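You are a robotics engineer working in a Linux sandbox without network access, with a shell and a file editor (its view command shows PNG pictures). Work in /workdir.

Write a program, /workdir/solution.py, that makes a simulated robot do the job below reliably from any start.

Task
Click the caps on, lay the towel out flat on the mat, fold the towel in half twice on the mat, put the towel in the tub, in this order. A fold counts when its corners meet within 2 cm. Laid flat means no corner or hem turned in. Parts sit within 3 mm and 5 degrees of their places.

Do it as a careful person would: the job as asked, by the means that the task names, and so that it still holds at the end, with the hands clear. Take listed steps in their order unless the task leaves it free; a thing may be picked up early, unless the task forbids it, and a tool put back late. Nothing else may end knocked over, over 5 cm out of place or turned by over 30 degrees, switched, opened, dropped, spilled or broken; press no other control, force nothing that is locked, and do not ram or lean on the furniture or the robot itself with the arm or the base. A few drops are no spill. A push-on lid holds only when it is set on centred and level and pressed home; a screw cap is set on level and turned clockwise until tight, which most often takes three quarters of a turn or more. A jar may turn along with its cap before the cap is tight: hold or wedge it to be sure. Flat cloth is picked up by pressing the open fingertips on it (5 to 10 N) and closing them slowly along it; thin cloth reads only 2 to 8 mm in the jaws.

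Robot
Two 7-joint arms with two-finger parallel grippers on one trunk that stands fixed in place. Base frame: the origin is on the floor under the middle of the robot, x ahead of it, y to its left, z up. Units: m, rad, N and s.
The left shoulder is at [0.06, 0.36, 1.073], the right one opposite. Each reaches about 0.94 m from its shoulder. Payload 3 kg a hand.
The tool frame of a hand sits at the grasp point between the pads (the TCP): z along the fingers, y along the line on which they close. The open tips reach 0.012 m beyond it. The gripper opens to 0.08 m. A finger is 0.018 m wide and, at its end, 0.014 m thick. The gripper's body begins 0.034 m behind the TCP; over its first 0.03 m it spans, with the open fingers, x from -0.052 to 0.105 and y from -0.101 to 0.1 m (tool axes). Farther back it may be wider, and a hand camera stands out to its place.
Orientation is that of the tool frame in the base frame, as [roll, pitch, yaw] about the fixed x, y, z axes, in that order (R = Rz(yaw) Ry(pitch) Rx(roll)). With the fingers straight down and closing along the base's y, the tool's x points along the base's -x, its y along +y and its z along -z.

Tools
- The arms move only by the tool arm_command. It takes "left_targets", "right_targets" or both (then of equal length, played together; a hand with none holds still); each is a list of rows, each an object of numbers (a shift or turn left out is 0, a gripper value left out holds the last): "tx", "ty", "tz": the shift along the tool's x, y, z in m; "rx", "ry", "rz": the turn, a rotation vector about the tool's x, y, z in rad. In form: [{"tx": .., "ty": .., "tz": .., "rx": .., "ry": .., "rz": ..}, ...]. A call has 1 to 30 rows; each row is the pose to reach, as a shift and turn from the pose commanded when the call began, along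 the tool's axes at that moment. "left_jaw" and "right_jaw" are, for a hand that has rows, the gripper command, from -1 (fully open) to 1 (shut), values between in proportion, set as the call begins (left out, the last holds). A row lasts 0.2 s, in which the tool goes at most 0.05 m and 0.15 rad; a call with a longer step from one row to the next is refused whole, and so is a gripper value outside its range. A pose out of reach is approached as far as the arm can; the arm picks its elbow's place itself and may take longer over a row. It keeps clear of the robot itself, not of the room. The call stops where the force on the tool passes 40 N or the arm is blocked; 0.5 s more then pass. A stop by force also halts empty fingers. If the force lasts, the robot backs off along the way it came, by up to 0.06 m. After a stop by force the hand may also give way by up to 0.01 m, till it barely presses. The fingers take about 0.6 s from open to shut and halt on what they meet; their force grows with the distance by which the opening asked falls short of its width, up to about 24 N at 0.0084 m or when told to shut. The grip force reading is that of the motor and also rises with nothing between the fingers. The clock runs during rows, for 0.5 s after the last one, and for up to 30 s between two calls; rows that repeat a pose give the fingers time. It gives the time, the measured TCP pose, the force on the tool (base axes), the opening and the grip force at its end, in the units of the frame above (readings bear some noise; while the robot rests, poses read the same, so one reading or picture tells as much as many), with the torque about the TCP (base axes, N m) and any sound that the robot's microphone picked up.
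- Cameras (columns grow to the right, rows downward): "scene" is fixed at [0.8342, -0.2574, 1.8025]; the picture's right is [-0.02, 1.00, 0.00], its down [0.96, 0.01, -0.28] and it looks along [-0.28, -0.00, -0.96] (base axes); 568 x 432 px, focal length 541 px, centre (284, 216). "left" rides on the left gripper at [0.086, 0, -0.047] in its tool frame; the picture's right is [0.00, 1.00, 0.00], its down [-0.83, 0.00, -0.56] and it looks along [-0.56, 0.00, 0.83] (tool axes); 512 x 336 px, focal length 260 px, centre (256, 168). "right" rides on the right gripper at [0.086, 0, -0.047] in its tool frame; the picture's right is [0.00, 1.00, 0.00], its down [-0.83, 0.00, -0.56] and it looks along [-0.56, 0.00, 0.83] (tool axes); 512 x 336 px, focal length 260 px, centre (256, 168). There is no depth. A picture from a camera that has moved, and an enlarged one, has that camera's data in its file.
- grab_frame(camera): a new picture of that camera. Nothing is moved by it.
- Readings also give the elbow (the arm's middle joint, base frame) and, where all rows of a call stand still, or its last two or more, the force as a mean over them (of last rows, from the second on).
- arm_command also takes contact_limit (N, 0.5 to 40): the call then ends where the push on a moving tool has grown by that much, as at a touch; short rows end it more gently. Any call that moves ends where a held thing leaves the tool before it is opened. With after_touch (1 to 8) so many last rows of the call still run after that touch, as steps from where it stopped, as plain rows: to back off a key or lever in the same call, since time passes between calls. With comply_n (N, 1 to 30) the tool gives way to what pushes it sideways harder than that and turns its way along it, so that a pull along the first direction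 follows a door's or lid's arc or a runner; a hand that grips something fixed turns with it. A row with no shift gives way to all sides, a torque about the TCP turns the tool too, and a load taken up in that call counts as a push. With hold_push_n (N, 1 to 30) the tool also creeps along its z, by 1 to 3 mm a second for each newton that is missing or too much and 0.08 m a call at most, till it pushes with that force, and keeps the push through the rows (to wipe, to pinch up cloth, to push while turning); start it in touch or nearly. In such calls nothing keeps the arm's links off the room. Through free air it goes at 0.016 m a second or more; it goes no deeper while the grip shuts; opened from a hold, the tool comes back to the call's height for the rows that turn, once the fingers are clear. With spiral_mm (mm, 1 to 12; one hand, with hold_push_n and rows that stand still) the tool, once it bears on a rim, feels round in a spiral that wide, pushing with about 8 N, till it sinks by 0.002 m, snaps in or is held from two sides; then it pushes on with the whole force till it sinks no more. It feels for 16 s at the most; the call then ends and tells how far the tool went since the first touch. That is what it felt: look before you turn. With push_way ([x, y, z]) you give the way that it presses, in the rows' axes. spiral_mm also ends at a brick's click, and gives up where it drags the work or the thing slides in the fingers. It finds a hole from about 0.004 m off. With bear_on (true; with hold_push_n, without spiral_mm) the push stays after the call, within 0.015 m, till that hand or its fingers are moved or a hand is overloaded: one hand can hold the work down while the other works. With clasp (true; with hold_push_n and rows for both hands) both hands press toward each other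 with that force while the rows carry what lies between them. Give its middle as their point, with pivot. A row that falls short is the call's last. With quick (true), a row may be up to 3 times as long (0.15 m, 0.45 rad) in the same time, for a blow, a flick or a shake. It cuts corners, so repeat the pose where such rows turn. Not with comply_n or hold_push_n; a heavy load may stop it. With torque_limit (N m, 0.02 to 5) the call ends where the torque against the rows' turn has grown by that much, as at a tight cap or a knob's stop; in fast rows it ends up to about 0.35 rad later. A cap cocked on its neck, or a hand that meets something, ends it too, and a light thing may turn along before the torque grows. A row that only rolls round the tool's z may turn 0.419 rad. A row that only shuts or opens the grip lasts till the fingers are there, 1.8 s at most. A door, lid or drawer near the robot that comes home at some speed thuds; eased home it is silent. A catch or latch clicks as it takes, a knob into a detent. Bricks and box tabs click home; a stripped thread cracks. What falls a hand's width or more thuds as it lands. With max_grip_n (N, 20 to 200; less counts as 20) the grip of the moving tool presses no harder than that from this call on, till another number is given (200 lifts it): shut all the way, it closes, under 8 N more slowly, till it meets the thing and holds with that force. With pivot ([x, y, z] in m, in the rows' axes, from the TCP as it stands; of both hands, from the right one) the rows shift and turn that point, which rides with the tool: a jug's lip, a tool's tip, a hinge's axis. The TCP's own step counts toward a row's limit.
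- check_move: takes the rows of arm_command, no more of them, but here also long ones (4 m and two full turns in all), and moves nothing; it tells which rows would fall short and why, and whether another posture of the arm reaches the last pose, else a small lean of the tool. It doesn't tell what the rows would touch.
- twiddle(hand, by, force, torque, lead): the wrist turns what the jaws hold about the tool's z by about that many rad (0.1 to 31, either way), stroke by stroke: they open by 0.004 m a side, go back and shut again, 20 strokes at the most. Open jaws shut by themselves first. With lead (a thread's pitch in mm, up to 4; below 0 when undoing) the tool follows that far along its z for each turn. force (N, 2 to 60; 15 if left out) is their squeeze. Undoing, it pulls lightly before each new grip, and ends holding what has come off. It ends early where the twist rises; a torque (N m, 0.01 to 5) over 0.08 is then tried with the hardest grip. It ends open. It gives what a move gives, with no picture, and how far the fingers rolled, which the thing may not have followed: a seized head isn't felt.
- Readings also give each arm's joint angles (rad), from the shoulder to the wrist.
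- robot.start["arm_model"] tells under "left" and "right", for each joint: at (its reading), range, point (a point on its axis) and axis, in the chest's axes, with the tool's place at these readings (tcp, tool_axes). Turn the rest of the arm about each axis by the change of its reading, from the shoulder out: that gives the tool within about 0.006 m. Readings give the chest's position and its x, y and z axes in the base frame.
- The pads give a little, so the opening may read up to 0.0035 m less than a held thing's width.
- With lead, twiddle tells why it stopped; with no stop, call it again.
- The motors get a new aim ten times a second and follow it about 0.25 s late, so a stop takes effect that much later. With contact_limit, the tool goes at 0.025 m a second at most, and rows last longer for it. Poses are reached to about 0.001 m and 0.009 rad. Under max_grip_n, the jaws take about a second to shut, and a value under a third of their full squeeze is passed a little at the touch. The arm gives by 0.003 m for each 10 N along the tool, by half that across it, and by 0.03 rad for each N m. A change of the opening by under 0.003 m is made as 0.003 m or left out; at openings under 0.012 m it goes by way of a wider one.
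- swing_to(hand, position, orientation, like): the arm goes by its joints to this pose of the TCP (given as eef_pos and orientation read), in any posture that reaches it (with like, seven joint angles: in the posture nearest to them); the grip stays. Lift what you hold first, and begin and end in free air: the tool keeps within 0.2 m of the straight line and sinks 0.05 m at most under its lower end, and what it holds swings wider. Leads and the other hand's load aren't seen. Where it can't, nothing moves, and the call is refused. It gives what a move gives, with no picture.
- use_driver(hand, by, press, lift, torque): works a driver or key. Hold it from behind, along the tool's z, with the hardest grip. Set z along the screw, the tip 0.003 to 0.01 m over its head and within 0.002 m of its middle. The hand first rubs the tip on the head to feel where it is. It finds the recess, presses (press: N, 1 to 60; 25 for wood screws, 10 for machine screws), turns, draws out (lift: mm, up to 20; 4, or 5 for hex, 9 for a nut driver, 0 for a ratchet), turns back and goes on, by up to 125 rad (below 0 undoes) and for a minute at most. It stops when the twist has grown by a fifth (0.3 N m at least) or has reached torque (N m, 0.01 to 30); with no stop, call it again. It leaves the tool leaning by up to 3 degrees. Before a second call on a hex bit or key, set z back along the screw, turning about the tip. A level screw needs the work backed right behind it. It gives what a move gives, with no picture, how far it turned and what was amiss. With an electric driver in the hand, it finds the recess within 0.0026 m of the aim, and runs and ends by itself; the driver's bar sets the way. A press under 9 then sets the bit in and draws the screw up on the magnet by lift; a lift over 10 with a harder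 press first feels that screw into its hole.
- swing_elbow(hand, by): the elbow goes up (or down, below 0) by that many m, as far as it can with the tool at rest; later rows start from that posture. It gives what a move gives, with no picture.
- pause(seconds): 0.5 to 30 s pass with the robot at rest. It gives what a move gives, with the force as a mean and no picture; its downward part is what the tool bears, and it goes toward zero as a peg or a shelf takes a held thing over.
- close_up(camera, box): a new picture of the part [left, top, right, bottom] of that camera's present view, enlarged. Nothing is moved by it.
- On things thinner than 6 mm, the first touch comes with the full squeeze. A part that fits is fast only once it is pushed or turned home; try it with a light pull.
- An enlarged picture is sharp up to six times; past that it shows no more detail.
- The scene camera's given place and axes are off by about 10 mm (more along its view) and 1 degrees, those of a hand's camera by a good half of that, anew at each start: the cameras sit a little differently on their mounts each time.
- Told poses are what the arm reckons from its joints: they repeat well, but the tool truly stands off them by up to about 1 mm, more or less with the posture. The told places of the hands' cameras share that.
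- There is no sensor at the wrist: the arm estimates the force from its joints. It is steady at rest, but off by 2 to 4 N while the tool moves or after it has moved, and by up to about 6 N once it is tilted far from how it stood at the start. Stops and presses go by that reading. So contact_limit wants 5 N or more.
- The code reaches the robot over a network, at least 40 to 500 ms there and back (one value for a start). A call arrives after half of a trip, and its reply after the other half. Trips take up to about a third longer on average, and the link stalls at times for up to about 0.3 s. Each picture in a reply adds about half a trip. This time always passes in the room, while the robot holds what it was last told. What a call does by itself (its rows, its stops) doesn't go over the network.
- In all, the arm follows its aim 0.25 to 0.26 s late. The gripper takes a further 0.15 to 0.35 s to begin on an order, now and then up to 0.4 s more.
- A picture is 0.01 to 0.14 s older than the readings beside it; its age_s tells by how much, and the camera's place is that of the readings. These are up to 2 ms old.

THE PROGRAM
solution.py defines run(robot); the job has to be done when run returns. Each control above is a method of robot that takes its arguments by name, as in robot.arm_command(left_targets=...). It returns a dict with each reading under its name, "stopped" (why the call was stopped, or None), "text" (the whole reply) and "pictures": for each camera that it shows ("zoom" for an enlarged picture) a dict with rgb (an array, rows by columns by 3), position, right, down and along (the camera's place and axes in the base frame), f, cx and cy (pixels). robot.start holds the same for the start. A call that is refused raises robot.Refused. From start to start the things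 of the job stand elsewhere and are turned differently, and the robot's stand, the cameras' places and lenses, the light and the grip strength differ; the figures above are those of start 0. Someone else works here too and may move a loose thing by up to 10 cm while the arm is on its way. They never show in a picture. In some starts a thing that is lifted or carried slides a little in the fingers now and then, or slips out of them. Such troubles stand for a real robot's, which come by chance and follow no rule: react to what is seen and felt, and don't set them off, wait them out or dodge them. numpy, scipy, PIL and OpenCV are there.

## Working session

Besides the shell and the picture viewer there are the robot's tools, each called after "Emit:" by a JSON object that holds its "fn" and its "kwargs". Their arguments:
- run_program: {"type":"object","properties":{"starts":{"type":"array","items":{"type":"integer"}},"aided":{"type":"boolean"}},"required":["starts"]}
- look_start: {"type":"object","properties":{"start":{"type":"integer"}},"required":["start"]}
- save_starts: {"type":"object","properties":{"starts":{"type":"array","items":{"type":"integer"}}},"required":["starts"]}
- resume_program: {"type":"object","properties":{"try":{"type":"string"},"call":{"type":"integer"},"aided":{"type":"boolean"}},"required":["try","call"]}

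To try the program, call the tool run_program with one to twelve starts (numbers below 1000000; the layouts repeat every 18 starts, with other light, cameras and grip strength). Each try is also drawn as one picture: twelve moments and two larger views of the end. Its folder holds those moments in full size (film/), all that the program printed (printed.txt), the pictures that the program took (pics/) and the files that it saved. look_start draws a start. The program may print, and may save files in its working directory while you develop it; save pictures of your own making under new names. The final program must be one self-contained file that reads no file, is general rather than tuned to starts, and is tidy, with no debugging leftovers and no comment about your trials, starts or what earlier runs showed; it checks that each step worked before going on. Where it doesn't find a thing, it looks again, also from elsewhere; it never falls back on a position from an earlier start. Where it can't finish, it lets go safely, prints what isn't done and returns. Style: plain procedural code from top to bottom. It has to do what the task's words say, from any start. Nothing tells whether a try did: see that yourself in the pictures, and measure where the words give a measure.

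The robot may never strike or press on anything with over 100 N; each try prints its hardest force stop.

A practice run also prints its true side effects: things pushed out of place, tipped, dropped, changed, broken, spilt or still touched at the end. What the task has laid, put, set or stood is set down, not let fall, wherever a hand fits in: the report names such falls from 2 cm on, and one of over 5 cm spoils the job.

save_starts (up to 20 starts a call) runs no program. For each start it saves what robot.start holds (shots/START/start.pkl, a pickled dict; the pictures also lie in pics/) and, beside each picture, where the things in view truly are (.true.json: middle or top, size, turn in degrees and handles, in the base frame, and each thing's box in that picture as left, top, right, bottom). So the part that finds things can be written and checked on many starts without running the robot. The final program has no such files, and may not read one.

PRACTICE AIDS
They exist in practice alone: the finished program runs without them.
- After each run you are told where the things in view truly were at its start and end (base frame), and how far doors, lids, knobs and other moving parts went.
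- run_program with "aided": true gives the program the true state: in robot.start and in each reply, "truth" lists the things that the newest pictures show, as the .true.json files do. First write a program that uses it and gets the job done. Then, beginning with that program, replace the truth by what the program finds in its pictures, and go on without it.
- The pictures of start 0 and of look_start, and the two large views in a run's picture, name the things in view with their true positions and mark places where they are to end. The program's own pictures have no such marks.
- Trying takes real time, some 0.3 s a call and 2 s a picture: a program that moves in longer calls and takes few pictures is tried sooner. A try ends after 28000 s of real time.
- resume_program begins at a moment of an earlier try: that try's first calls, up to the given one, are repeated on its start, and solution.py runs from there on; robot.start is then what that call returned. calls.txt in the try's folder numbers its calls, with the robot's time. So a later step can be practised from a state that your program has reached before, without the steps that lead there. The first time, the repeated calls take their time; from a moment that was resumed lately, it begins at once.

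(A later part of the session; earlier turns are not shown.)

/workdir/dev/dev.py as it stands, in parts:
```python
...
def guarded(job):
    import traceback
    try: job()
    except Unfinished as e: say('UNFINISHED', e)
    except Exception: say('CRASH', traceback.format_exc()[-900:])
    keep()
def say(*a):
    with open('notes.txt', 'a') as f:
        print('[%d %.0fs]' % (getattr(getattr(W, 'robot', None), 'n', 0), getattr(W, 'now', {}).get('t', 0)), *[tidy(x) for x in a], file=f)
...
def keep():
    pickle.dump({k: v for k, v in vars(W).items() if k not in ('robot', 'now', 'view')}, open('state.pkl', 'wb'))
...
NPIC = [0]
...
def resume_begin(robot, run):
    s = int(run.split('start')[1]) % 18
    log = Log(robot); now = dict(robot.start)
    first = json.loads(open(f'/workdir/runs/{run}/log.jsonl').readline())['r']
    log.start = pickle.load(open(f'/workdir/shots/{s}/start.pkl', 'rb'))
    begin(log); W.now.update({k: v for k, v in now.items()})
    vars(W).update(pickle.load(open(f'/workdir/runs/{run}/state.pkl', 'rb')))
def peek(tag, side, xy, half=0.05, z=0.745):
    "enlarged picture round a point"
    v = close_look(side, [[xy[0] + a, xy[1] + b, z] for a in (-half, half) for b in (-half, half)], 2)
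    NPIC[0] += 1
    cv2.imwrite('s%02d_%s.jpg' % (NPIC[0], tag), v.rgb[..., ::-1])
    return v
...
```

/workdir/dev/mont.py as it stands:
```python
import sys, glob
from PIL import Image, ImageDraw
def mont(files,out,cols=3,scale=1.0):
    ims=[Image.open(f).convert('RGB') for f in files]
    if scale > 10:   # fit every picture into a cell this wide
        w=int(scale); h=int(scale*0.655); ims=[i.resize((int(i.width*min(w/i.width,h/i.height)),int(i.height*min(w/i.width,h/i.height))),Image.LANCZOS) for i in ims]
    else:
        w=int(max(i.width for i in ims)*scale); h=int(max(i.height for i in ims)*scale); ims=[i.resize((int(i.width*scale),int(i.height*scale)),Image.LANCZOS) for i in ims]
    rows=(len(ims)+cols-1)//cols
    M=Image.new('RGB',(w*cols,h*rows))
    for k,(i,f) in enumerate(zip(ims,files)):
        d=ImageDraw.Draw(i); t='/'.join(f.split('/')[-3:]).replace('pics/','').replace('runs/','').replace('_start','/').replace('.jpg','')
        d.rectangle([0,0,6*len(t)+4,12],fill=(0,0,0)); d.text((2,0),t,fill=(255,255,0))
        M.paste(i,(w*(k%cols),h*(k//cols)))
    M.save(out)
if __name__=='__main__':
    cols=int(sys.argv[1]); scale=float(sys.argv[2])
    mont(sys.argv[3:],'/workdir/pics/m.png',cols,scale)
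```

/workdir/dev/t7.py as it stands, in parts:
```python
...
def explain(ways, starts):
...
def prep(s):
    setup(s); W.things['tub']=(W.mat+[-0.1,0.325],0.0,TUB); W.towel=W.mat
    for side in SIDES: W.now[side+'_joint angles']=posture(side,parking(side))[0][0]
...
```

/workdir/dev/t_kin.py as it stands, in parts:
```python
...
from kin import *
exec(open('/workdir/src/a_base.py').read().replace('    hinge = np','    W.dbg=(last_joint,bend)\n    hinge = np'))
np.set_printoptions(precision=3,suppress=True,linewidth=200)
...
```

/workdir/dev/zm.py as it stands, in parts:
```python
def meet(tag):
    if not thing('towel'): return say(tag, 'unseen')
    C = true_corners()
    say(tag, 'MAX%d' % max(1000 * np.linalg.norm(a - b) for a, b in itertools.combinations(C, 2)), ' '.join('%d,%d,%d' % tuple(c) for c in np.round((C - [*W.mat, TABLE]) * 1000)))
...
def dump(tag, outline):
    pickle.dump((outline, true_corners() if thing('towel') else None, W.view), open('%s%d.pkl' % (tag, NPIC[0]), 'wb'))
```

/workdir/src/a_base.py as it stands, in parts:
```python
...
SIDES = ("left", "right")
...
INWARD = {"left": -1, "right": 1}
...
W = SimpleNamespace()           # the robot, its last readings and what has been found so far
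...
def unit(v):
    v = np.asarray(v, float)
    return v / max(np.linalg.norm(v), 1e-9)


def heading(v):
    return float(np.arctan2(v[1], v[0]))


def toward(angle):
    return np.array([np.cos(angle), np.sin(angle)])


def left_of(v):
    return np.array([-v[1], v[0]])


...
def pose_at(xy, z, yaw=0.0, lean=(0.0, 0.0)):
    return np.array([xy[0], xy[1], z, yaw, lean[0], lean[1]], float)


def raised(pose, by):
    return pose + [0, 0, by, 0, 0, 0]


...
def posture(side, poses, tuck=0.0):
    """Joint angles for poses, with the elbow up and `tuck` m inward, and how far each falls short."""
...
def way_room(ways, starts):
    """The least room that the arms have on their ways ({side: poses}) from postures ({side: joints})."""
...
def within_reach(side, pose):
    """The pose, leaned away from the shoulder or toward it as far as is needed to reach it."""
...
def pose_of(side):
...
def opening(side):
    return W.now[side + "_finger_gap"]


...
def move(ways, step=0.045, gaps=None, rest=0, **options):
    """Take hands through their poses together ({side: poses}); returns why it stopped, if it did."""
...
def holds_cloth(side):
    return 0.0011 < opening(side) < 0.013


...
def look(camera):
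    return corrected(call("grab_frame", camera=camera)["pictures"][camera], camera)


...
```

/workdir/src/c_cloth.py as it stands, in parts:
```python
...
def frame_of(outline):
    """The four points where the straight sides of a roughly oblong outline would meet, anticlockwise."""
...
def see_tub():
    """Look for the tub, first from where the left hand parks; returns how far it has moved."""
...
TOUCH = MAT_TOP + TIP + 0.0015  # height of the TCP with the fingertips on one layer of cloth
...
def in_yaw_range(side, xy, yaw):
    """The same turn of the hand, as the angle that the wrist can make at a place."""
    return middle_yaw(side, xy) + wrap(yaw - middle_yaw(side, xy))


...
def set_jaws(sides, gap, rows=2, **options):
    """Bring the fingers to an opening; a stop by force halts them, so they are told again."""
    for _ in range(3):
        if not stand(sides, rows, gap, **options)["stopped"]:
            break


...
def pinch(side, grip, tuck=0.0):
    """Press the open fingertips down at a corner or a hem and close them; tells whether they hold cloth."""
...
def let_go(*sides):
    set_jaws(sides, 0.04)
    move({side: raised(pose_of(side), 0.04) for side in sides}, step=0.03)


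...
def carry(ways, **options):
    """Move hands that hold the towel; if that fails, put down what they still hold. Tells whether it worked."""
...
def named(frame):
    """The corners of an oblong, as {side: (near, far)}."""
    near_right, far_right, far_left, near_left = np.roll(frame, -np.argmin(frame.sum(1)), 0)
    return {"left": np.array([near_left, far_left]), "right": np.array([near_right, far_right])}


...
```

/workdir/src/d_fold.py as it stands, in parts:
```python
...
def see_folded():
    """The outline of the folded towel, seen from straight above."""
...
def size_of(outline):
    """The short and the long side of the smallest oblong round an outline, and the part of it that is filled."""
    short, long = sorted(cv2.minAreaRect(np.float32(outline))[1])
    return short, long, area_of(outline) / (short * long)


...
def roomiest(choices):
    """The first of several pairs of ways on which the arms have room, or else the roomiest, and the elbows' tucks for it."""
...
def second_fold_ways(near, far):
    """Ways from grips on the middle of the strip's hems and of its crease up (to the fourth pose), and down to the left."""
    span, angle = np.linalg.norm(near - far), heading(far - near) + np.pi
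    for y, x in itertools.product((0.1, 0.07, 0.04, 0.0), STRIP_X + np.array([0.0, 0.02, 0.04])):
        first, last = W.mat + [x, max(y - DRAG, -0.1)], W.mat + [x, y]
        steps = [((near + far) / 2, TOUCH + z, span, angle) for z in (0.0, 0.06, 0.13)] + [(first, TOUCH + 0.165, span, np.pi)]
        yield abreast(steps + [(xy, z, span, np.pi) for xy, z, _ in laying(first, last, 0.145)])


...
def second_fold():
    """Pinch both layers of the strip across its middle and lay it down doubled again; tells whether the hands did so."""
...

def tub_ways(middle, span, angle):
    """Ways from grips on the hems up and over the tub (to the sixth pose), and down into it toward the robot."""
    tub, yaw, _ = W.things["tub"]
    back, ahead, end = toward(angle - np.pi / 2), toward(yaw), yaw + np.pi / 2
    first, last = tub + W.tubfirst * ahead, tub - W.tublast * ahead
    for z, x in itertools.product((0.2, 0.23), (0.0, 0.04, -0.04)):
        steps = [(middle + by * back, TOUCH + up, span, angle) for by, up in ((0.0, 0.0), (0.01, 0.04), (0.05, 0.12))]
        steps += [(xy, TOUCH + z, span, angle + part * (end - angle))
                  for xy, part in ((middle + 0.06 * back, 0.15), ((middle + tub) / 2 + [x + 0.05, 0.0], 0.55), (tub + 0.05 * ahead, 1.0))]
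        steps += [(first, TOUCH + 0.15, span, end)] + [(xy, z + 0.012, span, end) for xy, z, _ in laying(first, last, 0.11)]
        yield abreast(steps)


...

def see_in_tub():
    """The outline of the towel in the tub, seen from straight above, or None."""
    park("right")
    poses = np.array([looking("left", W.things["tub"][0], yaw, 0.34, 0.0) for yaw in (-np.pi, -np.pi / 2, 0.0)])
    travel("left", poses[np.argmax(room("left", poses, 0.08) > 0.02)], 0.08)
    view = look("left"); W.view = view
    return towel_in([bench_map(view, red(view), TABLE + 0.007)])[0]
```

```bash
cd /workdir && cat dev/dev.py dev/zm.py dev/w3.py dev/mk.sh dev/notes.sh; cat dev/t7.py dev/t20.py
```

```text
# ---------------------------------------------------------------- development only
import time, json, pickle, os
np.set_printoptions(precision=4, suppress=True, linewidth=200)
class Log:
    def __init__(self, robot):
        self.r = robot; self.start = robot.start; self.Refused = robot.Refused; self.n = 0
        self.put('start', {}, robot.start)
    def put(self, name, kw, r):
        with open('log.jsonl', 'a') as f:
            f.write(json.dumps({'n': self.n, 'call': name, 'kw': kw, 'r': {k: v for k, v in r.items() if k not in ('pictures', 'text')}}, default=lambda o: np.asarray(o).tolist()) + '\n')
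        if name == 'swing_to' and abs(np.array(r[kw['hand'] + '_joint angles']) - kw['like']).max() > 0.1: say('POSTURE', np.round(kw['like'], 2), np.round(r[kw['hand'] + '_joint angles'], 2))
        odd = [f'{k}: {v}' for k, v in r.items() if 'reach' in k or 'short' in k]
        if name != 'check_move' and ((r.get('stopped') and 'contact_limit' not in kw) or odd): say('ODD', (r.get('stopped') or '')[11:75], str(odd)[:90] if odd else '')
    def __getattr__(self, name):
        def f(**kw):
            r = getattr(self.r, name)(**kw); self.n += 1; self.put(name, kw, r); return r
        return f
def tidy(x):
    if isinstance(x, SimpleNamespace): return '<' + ' '.join(f'{k}={tidy(v)}' for k, v in vars(x).items()) + '>'
    if isinstance(x, (tuple, list)): return '(' + ','.join(str(tidy(v)) for v in x) + ')'
    if isinstance(x, (bool, np.bool_)): return 'TF'[not x]
    if isinstance(x, (float, np.floating)): return '%.4g' % x
    if isinstance(x, np.ndarray): return np.round(x, 3)
    return x
def guarded(job):
    import traceback
    try: job()
    except Unfinished as e: say('UNFINISHED', e)
    except Exception: say('CRASH', traceback.format_exc()[-900:])
    keep()
def say(*a):
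    with open('notes.txt', 'a') as f:
        print('[%d %.0fs]' % (getattr(getattr(W, 'robot', None), 'n', 0), getattr(W, 'now', {}).get('t', 0)), *[tidy(x) for x in a], file=f)
def thing(name):
    return [t for t in W.now.get('truth', []) if t['name'] == name]
def show(tag, side):
    say(tag, side[0], 'z%.1f' % ((pose_of(side)[2] - 0.752) * 1000), 'F%.1f' % W.now[side + '_contact_force'][2], 'gap%.1f' % (1000 * opening(side)), 'STOP' if W.now.get('stopped') else '')
def own(tag=''):
    t = thing('towel')
    say('true', tag, ' '.join('(%d,%d,%d)' % tuple(c) for c in np.round((np.array(t[0]['own_corners']) - [*W.mat, TABLE]) * 1000)) + ' open %s' % t[0]['lies_open'] if t else None)
def which():
    L = {0: 0.663, 1: 0.4811, 2: 0.4093, 3: 0.4069, 4: 0.5888, 5: 0.5664, 6: 0.5196, 7: 0.4851, 8: 0.4822, 9: 0.4817, 10: 0.5131, 11: 0.4842, 12: 0.6504, 13: 0.6041, 14: 0.4091, 15: 0.5896, 16: 0.6065, 17: 0.6792}
    return min(L, key=lambda s: abs(L[s] - W.robot.start['left_eef_pos'][0]))
def keep():
    pickle.dump({k: v for k, v in vars(W).items() if k not in ('robot', 'now', 'view')}, open('state.pkl', 'wb'))
def quick_begin(robot, s=None):
    begin(Log(robot))
    s = which() if s is None else s
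    f = f'/workdir/cache/{s}.pkl'
    if os.path.exists(f): vars(W).update(pickle.load(open(f, 'rb')))
    else:
        find_mat(); keep(); say('calibrated')
def last():
    return {k: v for k, v in W.last.items() if k != 'pictures'}
NPIC = [0]
def snap(tag, view, outline=None, marks=()):
    "top view with marks; x runs up, y runs left as the robot sees it"
    im = from_above(view, view.rgb, W.mat + [-0.3, -0.3], (0.56, 0.86), MAT_TOP + 0.002, CELL).copy()
    px = lambda p: tuple(int(v) for v in ((np.asarray(p)[:2] - W.mat + 0.3) / CELL)[::-1])
    if outline is not None:
        for p in outline[::4]: cv2.circle(im, px(p), 0, (255, 255, 255), -1)
    for p in marks: cv2.circle(im, px(p), 4, (255, 255, 0), 1)
    im = im[::-1, ::-1].copy()
    t = thing('towel')
    for k, c in enumerate(t[0]['own_corners'] if t else []):
        q = np.array(px(c)); q = (im.shape[1] - 1 - int(q[0]), im.shape[0] - 1 - int(q[1]))
        cv2.circle(im, q, 2, (0, 255, 255), -1); cv2.putText(im, '%d:%d' % (k, round((c[2] - MAT_TOP) * 1000)), (q[0] + 4, q[1] - 4), 0, 0.45, (0, 255, 255), 1)
    NPIC[0] += 1
    cv2.imwrite('s%02d_%s.jpg' % (NPIC[0], tag), im[..., ::-1])
def brief(corners):
    return ' '.join('(%d,%d:%d)' % (*((c.xy - W.mat) * 1000), c.square * 100) for c in corners)
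def resume_begin(robot, run):
    s = int(run.split('start')[1]) % 18
    log = Log(robot); now = dict(robot.start)
    first = json.loads(open(f'/workdir/runs/{run}/log.jsonl').readline())['r']
    log.start = pickle.load(open(f'/workdir/shots/{s}/start.pkl', 'rb'))
    begin(log); W.now.update({k: v for k, v in now.items()})
    vars(W).update(pickle.load(open(f'/workdir/runs/{run}/state.pkl', 'rb')))
def peek(tag, side, xy, half=0.05, z=0.745):
    "enlarged picture round a point"
    v = close_look(side, [[xy[0] + a, xy[1] + b, z] for a in (-half, half) for b in (-half, half)], 2)
    NPIC[0] += 1
    cv2.imwrite('s%02d_%s.jpg' % (NPIC[0], tag), v.rgb[..., ::-1])
    return v
def true_corners():
    return np.array(thing('towel')[0]['own_corners'])
def variant():
    for k in range(20):
        try: os.mkdir(f'/workdir/dev/lock{k}'); return k
        except FileExistsError: pass
def replay(run, numbers):
    L = [json.loads(l) for l in open(f'/workdir/runs/{run}/log.jsonl')]
    for n in numbers:
        if L[n]['call'] not in ('grab_frame', 'close_up'): call(L[n]['call'], **L[n]['kw'])
def true_things():
    T = [t for c in ('scene', 'left', 'right') for t in json.load(open(f'/workdir/shots/{which()}/pics/000_{c}.true.json'))['things']]
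    m = [t for t in T if t['name'] == 'glue manifold'][0]
    W.things['manifold'] = (np.array(m['centre'][:2]), np.radians(m['yaw']), MANIFOLD)
    W.things['tub'] = (W.mat + [-0.1, 0.325], 0.0, TUB)
def tcorner(k):
    C = true_corners()[:, :2]
    return C[k], unit(C[k - 2] - C[k])
def tstate(tag, k):
    if not thing('towel'): return say(tag, 'unseen')
    C = true_corners()
    say(tag, 'k%d' % k, 'sides %d %d diag %d z %d' % tuple(1000 * v for v in (*(np.linalg.norm(C[k, :2] - C[(k + j) % 4, :2]) for j in (1, 3, 2)), C[k, 2] - MAT_TOP)), ((C[k, :2] - W.mat) * 1000).round())
def meet(tag):
    if not thing('towel'): return say(tag, 'unseen')
    C = true_corners()
    say(tag, 'MAX%d' % max(1000 * np.linalg.norm(a - b) for a, b in itertools.combinations(C, 2)), ' '.join('%d,%d,%d' % tuple(c) for c in np.round((C - [*W.mat, TABLE]) * 1000)))
def hem_dump(v):
    NPIC[0] += 1; cv2.imwrite('s%02d_hem.jpg' % NPIC[0], v.rgb[..., ::-1]); pickle.dump(v, open('hem%d.pkl' % NPIC[0], 'wb'))
def dump(tag, outline):
    pickle.dump((outline, true_corners() if thing('towel') else None, W.view), open('%s%d.pkl' % (tag, NPIC[0]), 'wb'))
def packet(tag, side='right'):
    outline = see_folded() if side == 'right' else see_in_tub()
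    dump(tag, outline); peek(tag, side, W.towel, 0.1); say(tag, size_of(outline)); meet(tag)
    return outline
SCOOPS = [(0.034, 0.1, 0.001, 3), (0.028, 0.12, 0.001, 3), (0.04, 0.08, 0.001, 3)]
def job():
    see_tub()
    for attempt in range(2):
        ends = spread_towel(); keep()
        if first_fold(ends) and second_fold():
            outline = packet('FOLD2'); keep()
            if size_of(outline)[1] < 0.19 and put_in_tub(outline):
                packet('TUB', 'left')
                if W.now['t'] < 420: shake_out(); outline = see_towel(); snap('shaken', W.view, outline); own('shaken')
                return
        say('FAILED')
        shake_out(); outline = see_towel(); snap('shaken', W.view, outline); own('shaken')
        if W.now['t'] > 330: return
def params(v):
    W.v = v; W.rounds = 9; W.wide = 0.165; W.tubfirst = 0.075; W.tublast = 0.045
    W.stroke1 = (0.004, 0.009)[v % 2]; W.stroke2 = (0.007, 0.013)[v // 2 % 2]; W.scoop = SCOOPS[v % 3]
def run(robot):
    v = variant()
    quick_begin(robot); true_things()
    W.towel = W.mat + [0.12, 0.33]; params(v)
    say('v', v, W.stroke1, W.stroke2, W.scoop)
    guarded(job)
#!/bin/bash
cd /workdir; rm -rf dev/lock*; cat src/[a-y]_*.py dev/dev.py "$@" > solution.py; python3 -m py_compile solution.py; date
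#!/bin/bash
for d in "$@"; do echo == ${d#runs/}; grep -v "POSTURE\|\] lay 0.001" $d/notes.txt | grep -v "${SKIP:-zzzz}" | grep "${ONLY:-.}" | sed 's/^\[\([0-9]*\) [0-9]*s\]/\1/; s/  */ /g; s/\b0\.\([0-9]\)/.\1/g' | cut -c1-${CUT:-125}; done
exec(open('/workdir/dev/t1.py').read().split("if __name__")[0])
NAMES=['wall','counter','cthings','press','leaflet','bell','fbase','stem','news','burnt','ret','tray']
def worst(side, joints, gap):
    centres, radii = arm_balls(side, joints, gap)
    out=[]
    for b,n in zip(BENCH,NAMES):
        g=np.array([box_gap(centres[:,k:k+1]-[*W.mat,0], radii[k:k+1], b[None]) for k in range(len(radii))])
        k,r=np.unravel_index(g.argmin(),g.shape); out.append((round(g.min(),3),n,int(k),int(r)))
    g=((centres[...,2]-radii)[:,:-6]-TABLE+0.004).T; k,r=np.unravel_index(g.argmin(),g.shape); out.append((round(g.min(),3),'table',int(k),int(r)))
    for n,(middle,yaw,boxes) in W.things.items():
        turn = Rotation.from_rotvec([0, 0, yaw]).as_matrix()
        c=(centres - [*middle, 0]) @ turn
        g=np.array([box_gap(c[:,k:k+1], radii[k:k+1], boxes) for k in range(len(radii))])
        k,r=np.unravel_index(g.argmin(),g.shape); out.append((round(g.min(),3),n,int(k),int(r)))
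    return [(float(a),b,c,d) for a,b,c,d in sorted(out)[:3] if a<0.01]
def explain(ways, starts):
    paths={}
    for side, way in ways.items():
        path = [starts[side][None]]; misses=[]
        for start, end in zip(way, way[1:]):
            leg, miss = followed(side, path[-1][-1], start, end); misses.append(round(miss,3))
            path.append(leg[np.linspace(0, len(leg) - 1, 7, dtype=int)[1:]])
        paths[side] = np.vstack(path)
        print('   ',side, misses if max(misses)>0.002 else '', worst(side, paths[side], 0.03))
    if len(paths)==2:
        r=room_between(paths); print('    between',r.min().round(3),r.argmin())
def prep(s):
    setup(s); W.things['tub']=(W.mat+[-0.1,0.325],0.0,TUB); W.towel=W.mat
    for side in SIDES: W.now[side+'_joint angles']=posture(side,parking(side))[0][0]
C=lambda x,y,a: SimpleNamespace(xy=W.mat+[x,y],inward=toward(a),square=1)
if __name__=='__main__':
  for s in (1,4,0):
    prep(s)
    for name,a,b,hem in (('kite',C(0.12,0.39,-1.8),C(0.15,0.09,2.3),False),('near',C(-0.14,0.15,-0.78),C(-0.14,-0.135,0.78),True),('far',C(0.14,0.15,-2.36),C(0.14,-0.135,2.36),True)):
        print(s,name)
        for side,c in zip(SIDES,(a,b)):
            for half in (0.5,-0.5):
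                xy=c.xy+0.016*c.inward
                yaw=in_yaw_range(side,xy,heading(c.inward)+half*np.pi)
                p=pose_at(xy,TOUCH,yaw); q,m=posture(side,p)
                print('  ',side,round(yaw,2),m.round(3),q[0].round(2),worst(side,q,0.045))
exec(open("/workdir/dev/t7.py").read().rsplit("if __"+"name__",1)[0])
def rect(c, a, b):
    P=np.array([[-a,-b],[a,-b],[a,b],[-a,b],[-a,-b]])/2+c
    return np.vstack([np.linspace(p,q,150,endpoint=False) for p,q in zip(P,P[1:])])
W.tubfirst=.075; W.tublast=.045; W.scoop=(0.034,0.15,0.003,0)
def ex(ways):
    st={side: posture(side, way[0])[0][0] for side, way in ways.items()}
    r=way_room(ways,st); print('   room',round(r,4))
    if r<0.002: explain(ways,st)
for s in [int(a) for a in sys.argv[1:]]:
    prep(s); t0=time.time(); print('==',s,W.mat,'lane',round(lane(),3))
    for near in (True,False):
        x=-0.155 if near else 0.135
        cs={side: SimpleNamespace(xy=W.mat+[x,lane()-INWARD[side]*0.145],inward=unit([1 if near else -1,INWARD[side]]),square=1,angle=1.57) for side in SIDES}
        plan=plan_hands({side:grips_at(side,cs[side]) for side in SIDES},hem_styles(not near),two_hand_ways)
        print('   near' if near else '   far', plan and ([round(float(g.pose[3]),1) for g in plan[0].values()],plan[2].x,plan[2].lean,plan[2].turned,plan[2].back), round(time.time()-t0,1))
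    roomiest(tub_ways(W.mat+[-0.125,0.045],0.11,np.pi/2)); print(round(time.time()-t0,1))
```

```bash
cd /workdir && cp src/d_fold.py dev/d_fold_v4.py && cp src/c_cloth.py dev/c_cloth_v8.py && python3 - <<'E'
s=open('src/d_fold.py').read()
a=s.index('def tub_ways'); b=s.index('def see_in_tub')
new='''def tub_ways(poses, edge, angle, top=0.2):
    """Ways on which hands ({side: pose}) lift the near edge, draw the towel over the tub's far rim and lay it in."""
    tub, yaw, _ = W.things["tub"]
    steps = [(edge + by * toward(angle), up, 0.0) for by, up in ((0.0, 0.0), (0.015, 0.05), (0.06, 0.13), (0.09, top))]
    steps += [(tub + x * toward(yaw), up, yaw - angle) for x, up in ((0.115, top), *W.tubway)]
    return {side: np.array([within_reach(side, pose_at(xy + spin @ (pose[:2] - edge), pose[2] + up, pose[3] + turn, spin @ pose[4:]))
                            for xy, up, turn in steps for spin in [np.array([toward(turn), left_of(toward(turn))]).T]])
            for side, pose in poses.items()}


def packet_grips(left, right, leans):
    """Grips across the four corners and on the crease at the other end of the near edge."""
    along = unit(left - right)
    inward = {side: unit(INWARD[side] * along - left_of(along)) for side in SIDES}
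    places = {"left": (left - W.dgrip[0] * left_of(along) - W.dgrip[1] * along, -along, W.dgrip[2]),
              "right": (right + W.bite * inward["right"], inward["right"], 0.08)}
    return {side: SimpleNamespace(pose=pose_at(xy, TOUCH + 0.004 * (side == "left") + 0.005 * lean, in_yaw_range(side, xy, heading(way)), lean * way),
                                  gap=gap, across=side == "right", corner=SimpleNamespace(xy=corner, inward=inward[side]))
            for (side, (xy, way, gap)), corner, lean in zip(places.items(), (left, right), leans)}


def put_in_tub(outline):
    """Take the folded towel by both ends of its near edge and lay it into the tub; tells whether the hands did so."""
    ends = named(frame_of(outline))
    left, right = ends["left"][0], ends["right"][0]
    edge, angle = (left + right) / 2, heading(left - right) - np.pi / 2
    see_tub()
    choices = [packet_grips(left, right, leans) for leans in W.leans]
    ways, tucks = roomiest(tub_ways({side: grip.pose for side, grip in grips.items()}, edge, angle) for grips in choices)
    grips = next(grips for grips in choices if all(np.allclose(grips[side].pose, ways[side][0], atol=0.03) for side in SIDES))
    if not pinch("right", grips["right"], tucks["right"]):
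        return False
    meet('A'); peek('A', 'right', right + 0.03, 0.06)
    if not pinch("left", grips["left"], tucks["left"]):
        let_go(*SIDES)
        return False
    meet('D'); peek('D', 'left', edge + [0.07, 0], 0.09)
    edge = edge + grips["left"].pose[:2] - ways["left"][0, :2]
    ways = tub_ways({side: grip.pose for side, grip in grips.items()}, edge + W.edgeshift * unit(right - left), angle)
    if not carry({side: way[1:5] for side, way in ways.items()}, step=0.025, rest=2):
        return False
    meet('over'); shot('over')
    W.towel = W.things["tub"][0]
    if not carry({side: way[5:] for side, way in ways.items()}, step=0.015):
        return False
    meet('in'); shot('in')
    set_jaws(SIDES, 0.028, max_grip_n=200)
    move({side: raised(pose_of(side), 0.09) for side in SIDES}, step=0.015)
    return True


'''
open('src/d_fold.py','w').write(s[:a]+new+s[b:])
s=open('src/a_base.py').read()
s=s.replace("0.0011 < opening(side) < 0.013","0.0011 < opening(side) < 0.022")
open('src/a_base.py','w').write(s)
E
cat >> dev/zm.py <<'E'
def shot(tag, cams=('left', 'right')):
    NPIC[0] += 1
    cv2.imwrite('s%02d_%s.jpg' % (NPIC[0], tag), np.hstack([look(c).rgb[..., ::-1] for c in cams]))
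def tubparams():
    W.tubway = ((0.115, 0.145), (0.06, 0.115), (0.0, 0.075), (-0.045, 0.045), (-0.078, 0.018))
    W.dgrip = (0.03, 0.005, 0.04); W.bite = 0.024; W.edgeshift = 0.0
    W.leans = ((0.34, 0.0), (0.25, 0.0), (0.25, 0.15), (0.34, 0.15), (0.15, 0.2), (0.15, 0.3))
E
cat > dev/t28.py <<'E'
exec(open("/workdir/dev/t7.py").read().rsplit("if __"+"name__",1)[0])
exec(open('/workdir/dev/zm.py').read()); tubparams()
for s in [int(a) for a in sys.argv[1:]]:
    prep(s); print('==',s,W.mat)
    L,R=W.mat+[-0.155,0.075],W.mat+[-0.155,-0.078]
    for leans in W.leans:
        g=packet_grips(L,R,leans); ways=tub_ways({k:v.pose for k,v in g.items()},(L+R)/2,0.0)
        rs=[]
        for tucks in ((-0.06, -0.06), (0.0, 0.0), (0.0, -0.1), (-0.1, 0.0)):
            st={side: posture(side, way[0],t)[0][0] for (side, way),t in zip(ways.items(),tucks)}
            rs.append((way_room(ways,st),st))
        print(leans,np.round([r[0] for r in rs],4))
        r,st=max(rs,key=lambda r:r[0])
        if r<0.002 and leans==W.leans[0]: explain(ways,st)
E
head -20 dev/t1.py; python3 dev/t28.py 0 1 4 5 7 8 9 10 15 17; grep -n "FOLD2" runs/064_start*/notes.txt | cut -c1-170
```

```text
exec(open('/workdir/dev/off.py').read())
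sys.path.insert(0,'/workdir/dev'); import viz, time
def setup(s):
    T=viz.truth(s); W.things={}; W.robot=SimpleNamespace(start=viz.start(s)); W.now=dict(W.robot.start)
    W.mat=np.array([t for t in T if t['name']=='mat'][0]['top'][:2])
    m=[t for t in T if t['name']=='glue manifold'][0]
    W.things['manifold']=(np.array(m['centre'][:2]),np.radians(m['yaw']),MANIFOLD)
    return [np.array(t['centre'][:2]) for t in T if t['name']=='yellow port cap']
if __name__=='__main__':
  setup(0)
  for side in SIDES:
    t0=time.time(); q,m=posture(side,pose_of(side)); print(q,m,joints_of(side),time.time()-t0); print(arm_balls(side,q,0)[0][0,:8])
    print(posture(side,pose_at((0.4,-0.4*INWARD[side]),0.76,0),0.14))
  for s in range(18):
    caps=setup(s); t0=time.time()
    f=lambda xy,z,o: ' '.join('%3d%s'%(round(1000*min(h.merit,0.02)),' tT'[int(h.tuck*10+.5)]) for h in holds_at(xy,z,o))
    P=sorted(ports_now(),key=lambda p:p[1])
    print('%2d'%s,' | '.join(f(p,CAP_SEATED,P) for p in P[:1]),' CAPS ',' | '.join(f(c,CAP_HOLD,caps) for c in caps), round(time.time()-t0,1))
== 0 [ 0.64  -0.255]
(0.34, 0.0) [ 0.0056 -0.0157 -0.0121  0.0056]
(0.25, 0.0) [-0.0001 -0.0209 -0.01    0.0021]
(0.25, 0.15) [ 0.0039 -0.0208 -0.0007  0.0039]
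(0.34, 0.15) [ 0.0039 -0.0166  0.0039  0.0039]
(0.15, 0.2) [-0.0032 -0.0266 -0.0122  0.0027]
(0.15, 0.3) [ 0.0022 -0.0124 -0.009   0.0022]
== 1 [ 0.54  -0.155]
(0.34, 0.0) [-0.0296 -0.0298 -0.0298 -0.003 ]
    left  [(0.009, 'tub', 60, 54)]
    right  [(0.006, 'tub', 64, 54)]
    between -0.003 54
(0.25, 0.0) [-0.0436 -0.0491 -0.0491 -0.0053]
(0.25, 0.15) [-0.0245 -0.0257 -0.0257  0.0039]
(0.34, 0.15) [-0.0047 -0.0046 -0.0046  0.0039]
(0.15, 0.2) [-0.0152 -0.0386 -0.0386 -0.0252]
(0.15, 0.3) [-0.041  -0.0784 -0.0223 -0.0784]
== 4 [ 0.49  -0.405]
(0.34, 0.0) [-0.0064 -0.0059 -0.0925 -0.0035]
    left  [(-0.004, 'cthings', 2, 48), (0.006, 'counter', 2, 54), (0.009, 'tub', 60, 54)]
    right  [(0.006, 'tub', 64, 54)]
    between -0.003 1
(0.25, 0.0) [-0.0207 -0.0172 -0.0827 -0.0172]
(0.25, 0.15) [-0.0274 -0.0738 -0.0738 -0.0204]
(0.34, 0.15) [-0.0344 -0.0947 -0.0947 -0.0042]
(0.15, 0.2) [-0.0416 -0.0571 -0.0571 -0.0414]
(0.15, 0.3) [-0.025  -0.0508 -0.0506 -0.0219]
== 5 [ 0.54  -0.255]
(0.34, 0.0) [-0.0096 -0.0298 -0.0298  0.0056]
(0.25, 0.0) [-0.0013 -0.038  -0.038   0.0044]
(0.25, 0.15) [-0.0649 -0.0275 -0.0469 -0.0122]
(0.34, 0.15) [-0.0429 -0.0132 -0.0291 -0.0075]
(0.15, 0.2) [-0.0469 -0.0046 -0.0577  0.0033]
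(0.15, 0.3) [ 0.0022 -0.0263 -0.0965 -0.0263]
== 7 [ 0.64  -0.205]
(0.34, 0.0) [ 0.0052 -0.0216 -0.0216  0.0056]
(0.25, 0.0) [ 0.0017 -0.0244 -0.0244 -0.0019]
(0.25, 0.15) [ 0.0039 -0.0195 -0.0115  0.0039]
(0.34, 0.15) [ 0.0039 -0.0167 -0.0022  0.0039]
(0.15, 0.2) [ 0.0015 -0.0225 -0.0071  0.0033]
(0.15, 0.3) [ 0.0022 -0.0059 -0.0068  0.0022]
== 8 [ 0.49  -0.305]
(0.34, 0.0) [-0.0041 -0.0293 -0.0293  0.0056]
(0.25, 0.0) [ 0.0022 -0.0385 -0.0385  0.0056]
(0.25, 0.15) [-0.0622 -0.0574 -0.0444 -0.035 ]
(0.34, 0.15) [-0.0475 -0.04   -0.0318 -0.0353]
(0.15, 0.2) [-0.0592  0.0033 -0.1008  0.0033]
(0.15, 0.3) [ 0.0022 -0.264  -0.0178 -0.264 ]
== 9 [ 0.59  -0.205]
(0.34, 0.0) [-0.0095 -0.0287 -0.0287  0.0056]
(0.25, 0.0) [-0.0032 -0.0367 -0.0367  0.    ]
(0.25, 0.15) [ 0.0039 -0.0205 -0.0205  0.0039]
(0.34, 0.15) [ 0.0039 -0.0067 -0.0046  0.0039]
(0.15, 0.2) [-0.0066 -0.0215 -0.0226  0.0033]
(0.15, 0.3) [ 0.0022 -0.0082 -0.0626 -0.0082]
== 10 [ 0.64  -0.305]
(0.34, 0.0) [ 0.0056 -0.0132  0.0003  0.0056]
(0.25, 0.0) [-0.0022 -0.0208 -0.0109  0.0022]
(0.25, 0.15) [ 0.0039 -0.0192 -0.0023  0.0039]
(0.34, 0.15) [ 0.0039 -0.0129  0.0039  0.0039]
(0.15, 0.2) [-0.0073 -0.0268 -0.0143 -0.003 ]
(0.15, 0.3) [-0.0005 -0.0158 -0.0084  0.0022]
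== 15 [ 0.54  -0.355]
(0.34, 0.0) [ 0.0056 -0.0069 -0.0191  0.0056]
(0.25, 0.0) [-0.0036 -0.0151 -0.0282  0.0036]
(0.25, 0.15) [-0.0503 -0.0955 -0.0874 -0.0259]
(0.34, 0.15) [-0.0569 -0.0849 -0.0717 -0.0163]
(0.15, 0.2) [-0.0383 -0.0774 -0.0774 -0.0124]
(0.15, 0.3) [-0.0404  0.0022 -0.0673  0.0022]
== 17 [ 0.64  -0.155]
(0.34, 0.0) [-0.0084 -0.0269 -0.0269  0.0056]
(0.25, 0.0) [-0.0071 -0.0356 -0.0356 -0.0047]
(0.25, 0.15) [ 0.0033 -0.0197 -0.0197  0.0039]
(0.34, 0.15) [ 0.0039 -0.0132 -0.0044  0.0039]
(0.15, 0.2) [ 0.0033 -0.0188 -0.0188  0.0033]
(0.15, 0.3) [ 0.0022 -0.007  -0.007   0.0022]
runs/064_start1/notes.txt:45:[170 295s] FOLD2 (0.1521,0.1642,0.9028)
runs/064_start1/notes.txt:46:[170 295s] FOLD2 MAX16 -124,-20,7 -121,-25,5 -137,-28,4 -136,-22,2
runs/064_start12/notes.txt:43:[172 335s] FOLD2 (0.1549,0.1558,0.9129)
runs/064_start12/notes.txt:44:[172 335s] FOLD2 MAX19 -150,-17,4 -133,-12,5 -132,-24,2 -137,-17,2
runs/064_start13/notes.txt:85:[425 742s] FOLD2 (0.186,0.188,0.7563)
runs/064_start13/notes.txt:86:[425 742s] FOLD2 MAX116 -50,-62,2 -20,-10,2 -136,-7,9 -136,-2,10
runs/064_start14/notes.txt:47:[194 387s] FOLD2 (0.157,0.164,0.8872)
runs/064_start14/notes.txt:48:[194 387s] FOLD2 MAX27 -158,-14,13 -149,-28,2 -166,-7,3 -156,-10,2
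runs/064_start2/notes.txt:51:[207 374s] FOLD2 (0.1671,0.1965,0.7555)
runs/064_start2/notes.txt:52:[207 374s] FOLD2 MAX72 -127,1,11 -126,-15,16 -197,-7,6 -167,10,2
runs/064_start5/notes.txt:65:[284 480s] FOLD2 (0.1529,0.1553,0.9289)
runs/064_start5/notes.txt:66:[284 480s] FOLD2 MAX18 -146,-36,3 -148,-28,6 -145,-18,2 -143,-32,2
```

```bash
cd /workdir && bash dev/notes.sh runs/064_start12 | tail -32; sed -i 's/itertools.product((0.1, 0.07, 0.04, 0.0), STRIP_X/itertools.product((0.06, 0.03, 0.0), STRIP_X/; s/max(y - DRAG, -0.1)/max(y - DRAG, -0.125)/' src/d_fold.py
cat > dev/x9.py <<'E'
def packet(tag, side='right'):
    outline = see_folded() if side == 'right' else see_in_tub()
    dump(tag, outline); peek(tag, side, W.towel, 0.1); say(tag, size_of(outline)); meet(tag)
    return outline
def job():
    if FULL:
        W.towel = W.mat + [-0.08, 0.0]
        second_fold()
    else:
        W.towel = W.mat + [-0.08, 0.0]
    outline = packet('FOLD2'); keep()
    if put_in_tub(outline):
        packet('TUB', 'left')
FULL = True
def run(robot):
    resume_begin(robot, '064_start12'); tubparams(); W.stroke2 = 0.004
    guarded(job)
E
bash dev/mk.sh dev/zm.py dev/x9.py; sed -n 128,140p runs/064_start12/calls.txt | cut -c1-110
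```

```text
114 laid MAX297 -148,-131,2 -123,-123,2 -146,159,2 -151,166,2
116 tipped MAX296 -146,-132,2 -123,-123,2 -147,159,2 -150,164,2
118 smooth l z4.6 F2.6 gap29.5 
118 smooth r z4.4 F2.5 gap29.5 
132 STRIP .1517 .3006 .9302
132 FOLD1 MAX296 -139,-133,4 -123,-123,2 -147,159,2 -140,163,2
136 hems -.003 0 0
136 hems MAX296 -139,-133,4 -123,-123,2 -147,159,2 -140,163,2
142 hems -.00325 .008 0
142 hems MAX292 -138,-131,5 -123,-123,2 -147,159,2 -141,161,3
142 room 1 .008873
151 ridge 1.5 l z5.4 F4.8 gap3.2 
151 ridge 1.5 r z5.1 F5.2 gap2.2 
152 hung MAX15 -143,-78,38 -132,-70,41 -141,-69,28 -135,-67,34
153 laid MAX19 -150,-31,6 -137,-20,4 -136,-29,2 -137,-17,2
155 tipped MAX15 -147,-26,4 -134,-17,5 -133,-27,2 -137,-17,2
157 smooth l z8.0 F-.2 gap30.2 
157 smooth r z8.4 F0.3 gap29.9 
159 tight way .003039
172 FOLD2 (.1549,.1558,.9129)
172 FOLD2 MAX19 -150,-17,4 -133,-12,5 -132,-24,2 -137,-17,2
173 tub [-.099 .319] -.005143 ([-.099 .325])
173 NO ROOM -.01537
180 down l z10.1 F16.5 gap34.2 
180 down r z6.5 F3.1 gap33.8 
184 ODD row 2 (left hand): the force on the tool passed its limit at 42 
185 scooped l z7.7 F3.4 gap0.0 
185 scooped r z7.1 F5.4 gap3.2 
186 scooped MAX23 -117,-16,6 -118,-2,4 -127,-22,2 -137,-16,2
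188 FAILED
205 pinch R [-2. -1.] 0 lean0.0 l z5.4 F7.4 gap2.2 
219 true shaken (126,305,1) (-16,98,13) (-144,61,2) (44,149,3) open .43
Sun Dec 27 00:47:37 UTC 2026
128 258.4 s arm_command
129 258.8 s grab_frame
130 260.5 s swing_to
131 261.6 s arm_command
132 262.0 s grab_frame
133 264.2 s swing_to
134 269.1 s swing_to
135 270.3 s arm_command
136 270.7 s close_up
137 272.0 s arm_command
138 273.3 s arm_command
139 274.5 s arm_command
140 276.0 s arm_command
```

Emit:
{"fn": "resume_program", "kwargs": {"try": "064_start12", "call": 132, "aided": true}}

```text
start 12: the program ran to its end; ended at 407 s after 81 calls; force stops 1, the hardest at 40 N; side effects: none; picture: runs/065_start12/film.png
truly, at the start (base frame, m): glue manifold middle [0.667, -0.472, 0.764], turned 106.0 degrees; yellow port cap middle [0.513, -0.61, 0.749], turned 20.0 degrees; yellow port cap middle [0.471, -0.577, 0.749], turned -159.0 degrees; yellow port cap middle [0.721, -0.607, 0.749], turned 66.0 degrees; yellow port cap middle [0.465, -0.48, 0.749], turned 127.0 degrees; towel middle [0.771, 0.09, 0.756], its own corners [[0.751, 0.094, 0.741], [0.723, 0.029, 0.75], [0.724, 0.036, 0.754], [0.812, 0.195, 0.741]], 26% lying open; mat top [0.64, -0.255, 0.741], turned -90.0 degrees; tub top [0.54, 0.07, 0.744], turned -90.0 degrees; tub middle [0.54, 0.07, 0.765], turned -90.0 degrees; burnt screen middle [0.89, -0.095, 0.765], turned -90.0 degrees; test record slip middle [0.475, 0.34, 0.881], its own corners [[0.425, 0.374, 0.88], [0.425, 0.306, 0.881], [0.525, 0.306, 0.88], [0.525, 0.374, 0.88]], 100% lying open; new screen middle [0.875, -0.155, 0.765], turned -90.0 degrees; screen retainer middle [0.92, -0.035, 0.745], turned -90.0 degrees; test record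 slip middle [0.479, 0.412, 0.881], its own corners [[0.429, 0.446, 0.88], [0.429, 0.378, 0.88], [0.529, 0.378, 0.88], [0.529, 0.446, 0.88]], 100% lying open; scrap tray middle [0.82, -0.525, 0.755], turned -90.0 degrees
truly, at the end (base frame, m): glue manifold middle [0.667, -0.472, 0.764], turned 106.0 degrees; yellow port cap middle [0.513, -0.61, 0.749], turned 20.0 degrees; yellow port cap middle [0.471, -0.577, 0.749], turned -159.0 degrees; yellow port cap middle [0.721, -0.607, 0.749], turned 66.0 degrees; yellow port cap middle [0.465, -0.48, 0.749], turned 127.0 degrees; towel middle [0.587, -0.274, 0.752], its own corners [[0.501, -0.333, 0.753], [0.62, -0.373, 0.749], [0.636, -0.302, 0.742], [0.52, -0.322, 0.745]], 28% lying open; mat top [0.64, -0.255, 0.741], turned -90.0 degrees; tub top [0.54, 0.07, 0.744], turned -90.0 degrees; tub middle [0.54, 0.07, 0.765], turned -90.0 degrees; new screen middle [0.875, -0.155, 0.765], turned -90.0 degrees; scrap tray middle [0.82, -0.525, 0.755], turned -90.0 degrees; filter bell middle [0.885, -0.395, 0.777], turned -90.0 degrees; burnt screen middle [0.89, -0.095, 0.765], turned -90.0 degrees; glue filter base middle [0.895, -0.27, 0.803], turned -90.0 degrees; screen retainer middle [0.92, -0.035, 0.745], turned -90.0 degrees; black thumb nut middle [0.915, -0.46, 0.749], turned -90.0 degrees
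```

```bash
cd /workdir && bash dev/notes.sh runs/065_start12; ls runs/065_start12; python3 dev/mont.py 3 520 runs/065_start12/s0*.jpg
```

```text
== 065_start12
9 STRIP .1523 .3006 .9335
9 FOLD1 MAX296 -139,-133,4 -123,-123,2 -147,159,2 -140,163,2
13 hems -.0035 0 0
13 hems MAX296 -139,-133,4 -123,-123,2 -147,159,2 -140,163,2
19 hems -.0035 .00975 0
19 hems MAX290 -138,-129,5 -123,-123,2 -147,159,2 -140,161,3
19 room 1 .012
28 ridge 1.5 l z5.1 F2.5 gap2.2 
28 ridge 1.5 r z4.9 F6.1 gap2.2 
29 hung MAX157 -139,-119,36 -44,-107,2 -3,-47,2 -134,-120,38
30 laid MAX144 -145,-71,2 -28,-115,14 -3,-47,2 -147,-58,4
32 tipped MAX144 -145,-71,2 -20,-118,6 -3,-47,2 -147,-58,4
34 smooth l z7.6 F1.2 gap30.2 
34 smooth r z8.3 F3.3 gap30.2 
36 tight way -.002835
49 FOLD2 (.187,.1993,.6756)
49 FOLD2 MAX144 -144,-68,2 -21,-117,12 -3,-47,2 -147,-58,4
50 tub [-.099 .319] .01628 ([-.099 .325])
50 room 1 .005573
57 pinch X [4. 8.] 0 lean0.0 r z3.1 F3.9 gap3.6 
58 A MAX140 -141,-71,14 -21,-118,10 -3,-47,2 -132,-58,14
66 pinch R [0. 0.] 0 lean0.3 l z3.8 F6.5 gap0.7 
72 ODD row 1 (left hand): the force on the tool passed its limit at 40 
72 pinch R [0. 0.] 4 lean0.3 l z3.8 F1.2 gap0.0 STOP
78 pinch R [0. 0.] 8 lean0.3 l z3.7 F7.2 gap0.7 
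FOLD23.pkl
calls.txt
film
film.png
hem2.pkl
hem3.pkl
log.jsonl
notes.txt
pics
printed.txt
s01_strip.jpg
s02_hem.jpg
s03_hem.jpg
s04_FOLD2.jpg
s05_A.jpg
solution.py
state.pkl
strip1.pkl
```

View /workdir/pics/m.png

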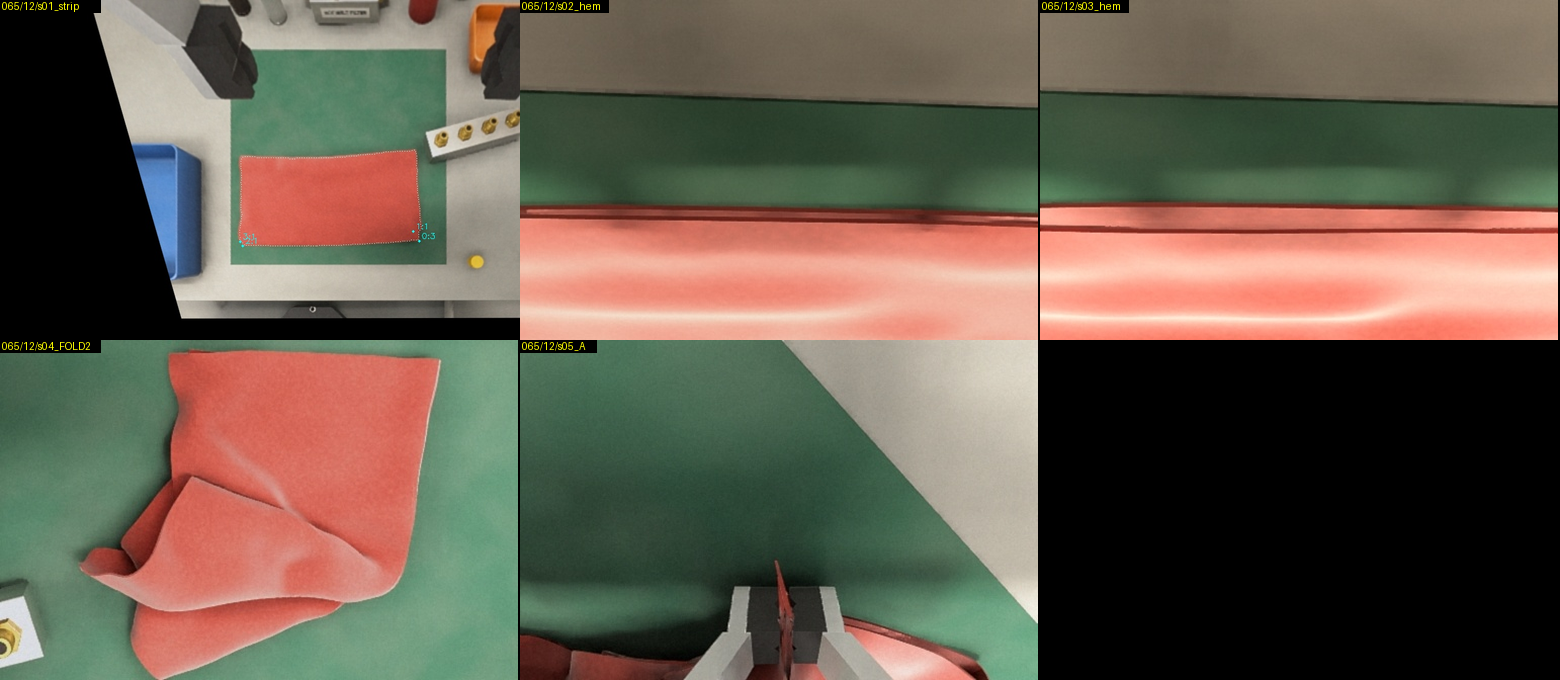

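```bash
cd /workdir && for d in runs/05[5-9]_* runs/06*; do [ -f $d/notes.txt ] && grep -q "hems" $d/notes.txt && { echo == $d; awk '/hems/ && !/MAX/ {h=$0} /ridge/ && h {print h " || " $0; } /hung/ && h {print "      " $0; h=""}' $d/notes.txt | sed 's/\[[0-9]* [0-9]*s\] //g' | cut -c1-120; }; done 2>/dev/null | tail -90
```

```text
== runs/064_start1
hems -0.002 0.00675 0.0001204 || ridge 1.5 l z5.1 F5.8 gap4.1 
hems -0.002 0.00675 0.0001204 || ridge 1.5 r z5.4 F4.6 gap3.2 
      hung MAX14 -130,-73,35 -134,-67,32 -141,-65,30 -137,-64,34
== runs/064_start12
hems -0.00325 0.008 0 || ridge 1.5 l z5.4 F4.8 gap3.2 
hems -0.00325 0.008 0 || ridge 1.5 r z5.1 F5.2 gap2.2 
      hung MAX15 -143,-78,38 -132,-70,41 -141,-69,28 -135,-67,34
== runs/064_start13
hems 0.02675 0.00525 0.012 || ridge 1.5 l z6.0 F7.1 gap11.2 
hems 0.02675 0.00525 0.012 || ridge 1.5 r z5.6 F5.1 gap3.5 
      hung MAX143 -79,-97,2 -24,-11,2 -133,-60,41 -137,-88,46
== runs/064_start14
hems 0.002 0.01075 0.005803 || ridge 1.5 l z5.6 F7.5 gap3.6 
hems 0.002 0.01075 0.005803 || ridge 1.5 r z4.8 F5.7 gap3.2 
      hung MAX42 -152,-96,40 -147,-83,29 -164,-61,48 -155,-54,45
== runs/064_start2
hems 0.00325 0.009 0.004275 || ridge 1.5 l z5.4 F4.2 gap3.8 
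hems 0.00325 0.009 0.004275 || ridge 1.5 r z4.5 F7.3 gap0.0 
hems 0.00325 0.009 0.004275 || ridge 3.0 r z5.2 F10.1 gap2.1 
      hung MAX79 -128,-100,52 -128,-95,34 -200,-68,55 -182,-55,47
== runs/064_start5
hems -0.0035 0.01075 0 || ridge 1.5 l z5.1 F3.3 gap4.2 
hems -0.0035 0.01075 0 || ridge 1.5 r z4.6 F3.6 gap3.4 
      hung MAX43 -149,-77,32 -144,-102,41 -145,-59,38 -146,-76,33
== runs/064_start6
hems 0.0005 0 0.005402 || ridge 1.5 l z7.7 F8.5 gap2.2 
hems 0.0005 0 0.005402 || ridge 1.5 r z4.8 F6.0 gap3.0 
      hung MAX159 -119,-60,2 -95,-82,2 -94,77,2 -109,63,2
== runs/065_start12
hems -0.0035 0.00975 0 || ridge 1.5 l z5.1 F2.5 gap2.2 
hems -0.0035 0.00975 0 || ridge 1.5 r z4.9 F6.1 gap2.2 
      hung MAX157 -139,-119,36 -44,-107,2 -3,-47,2 -134,-120,38
```

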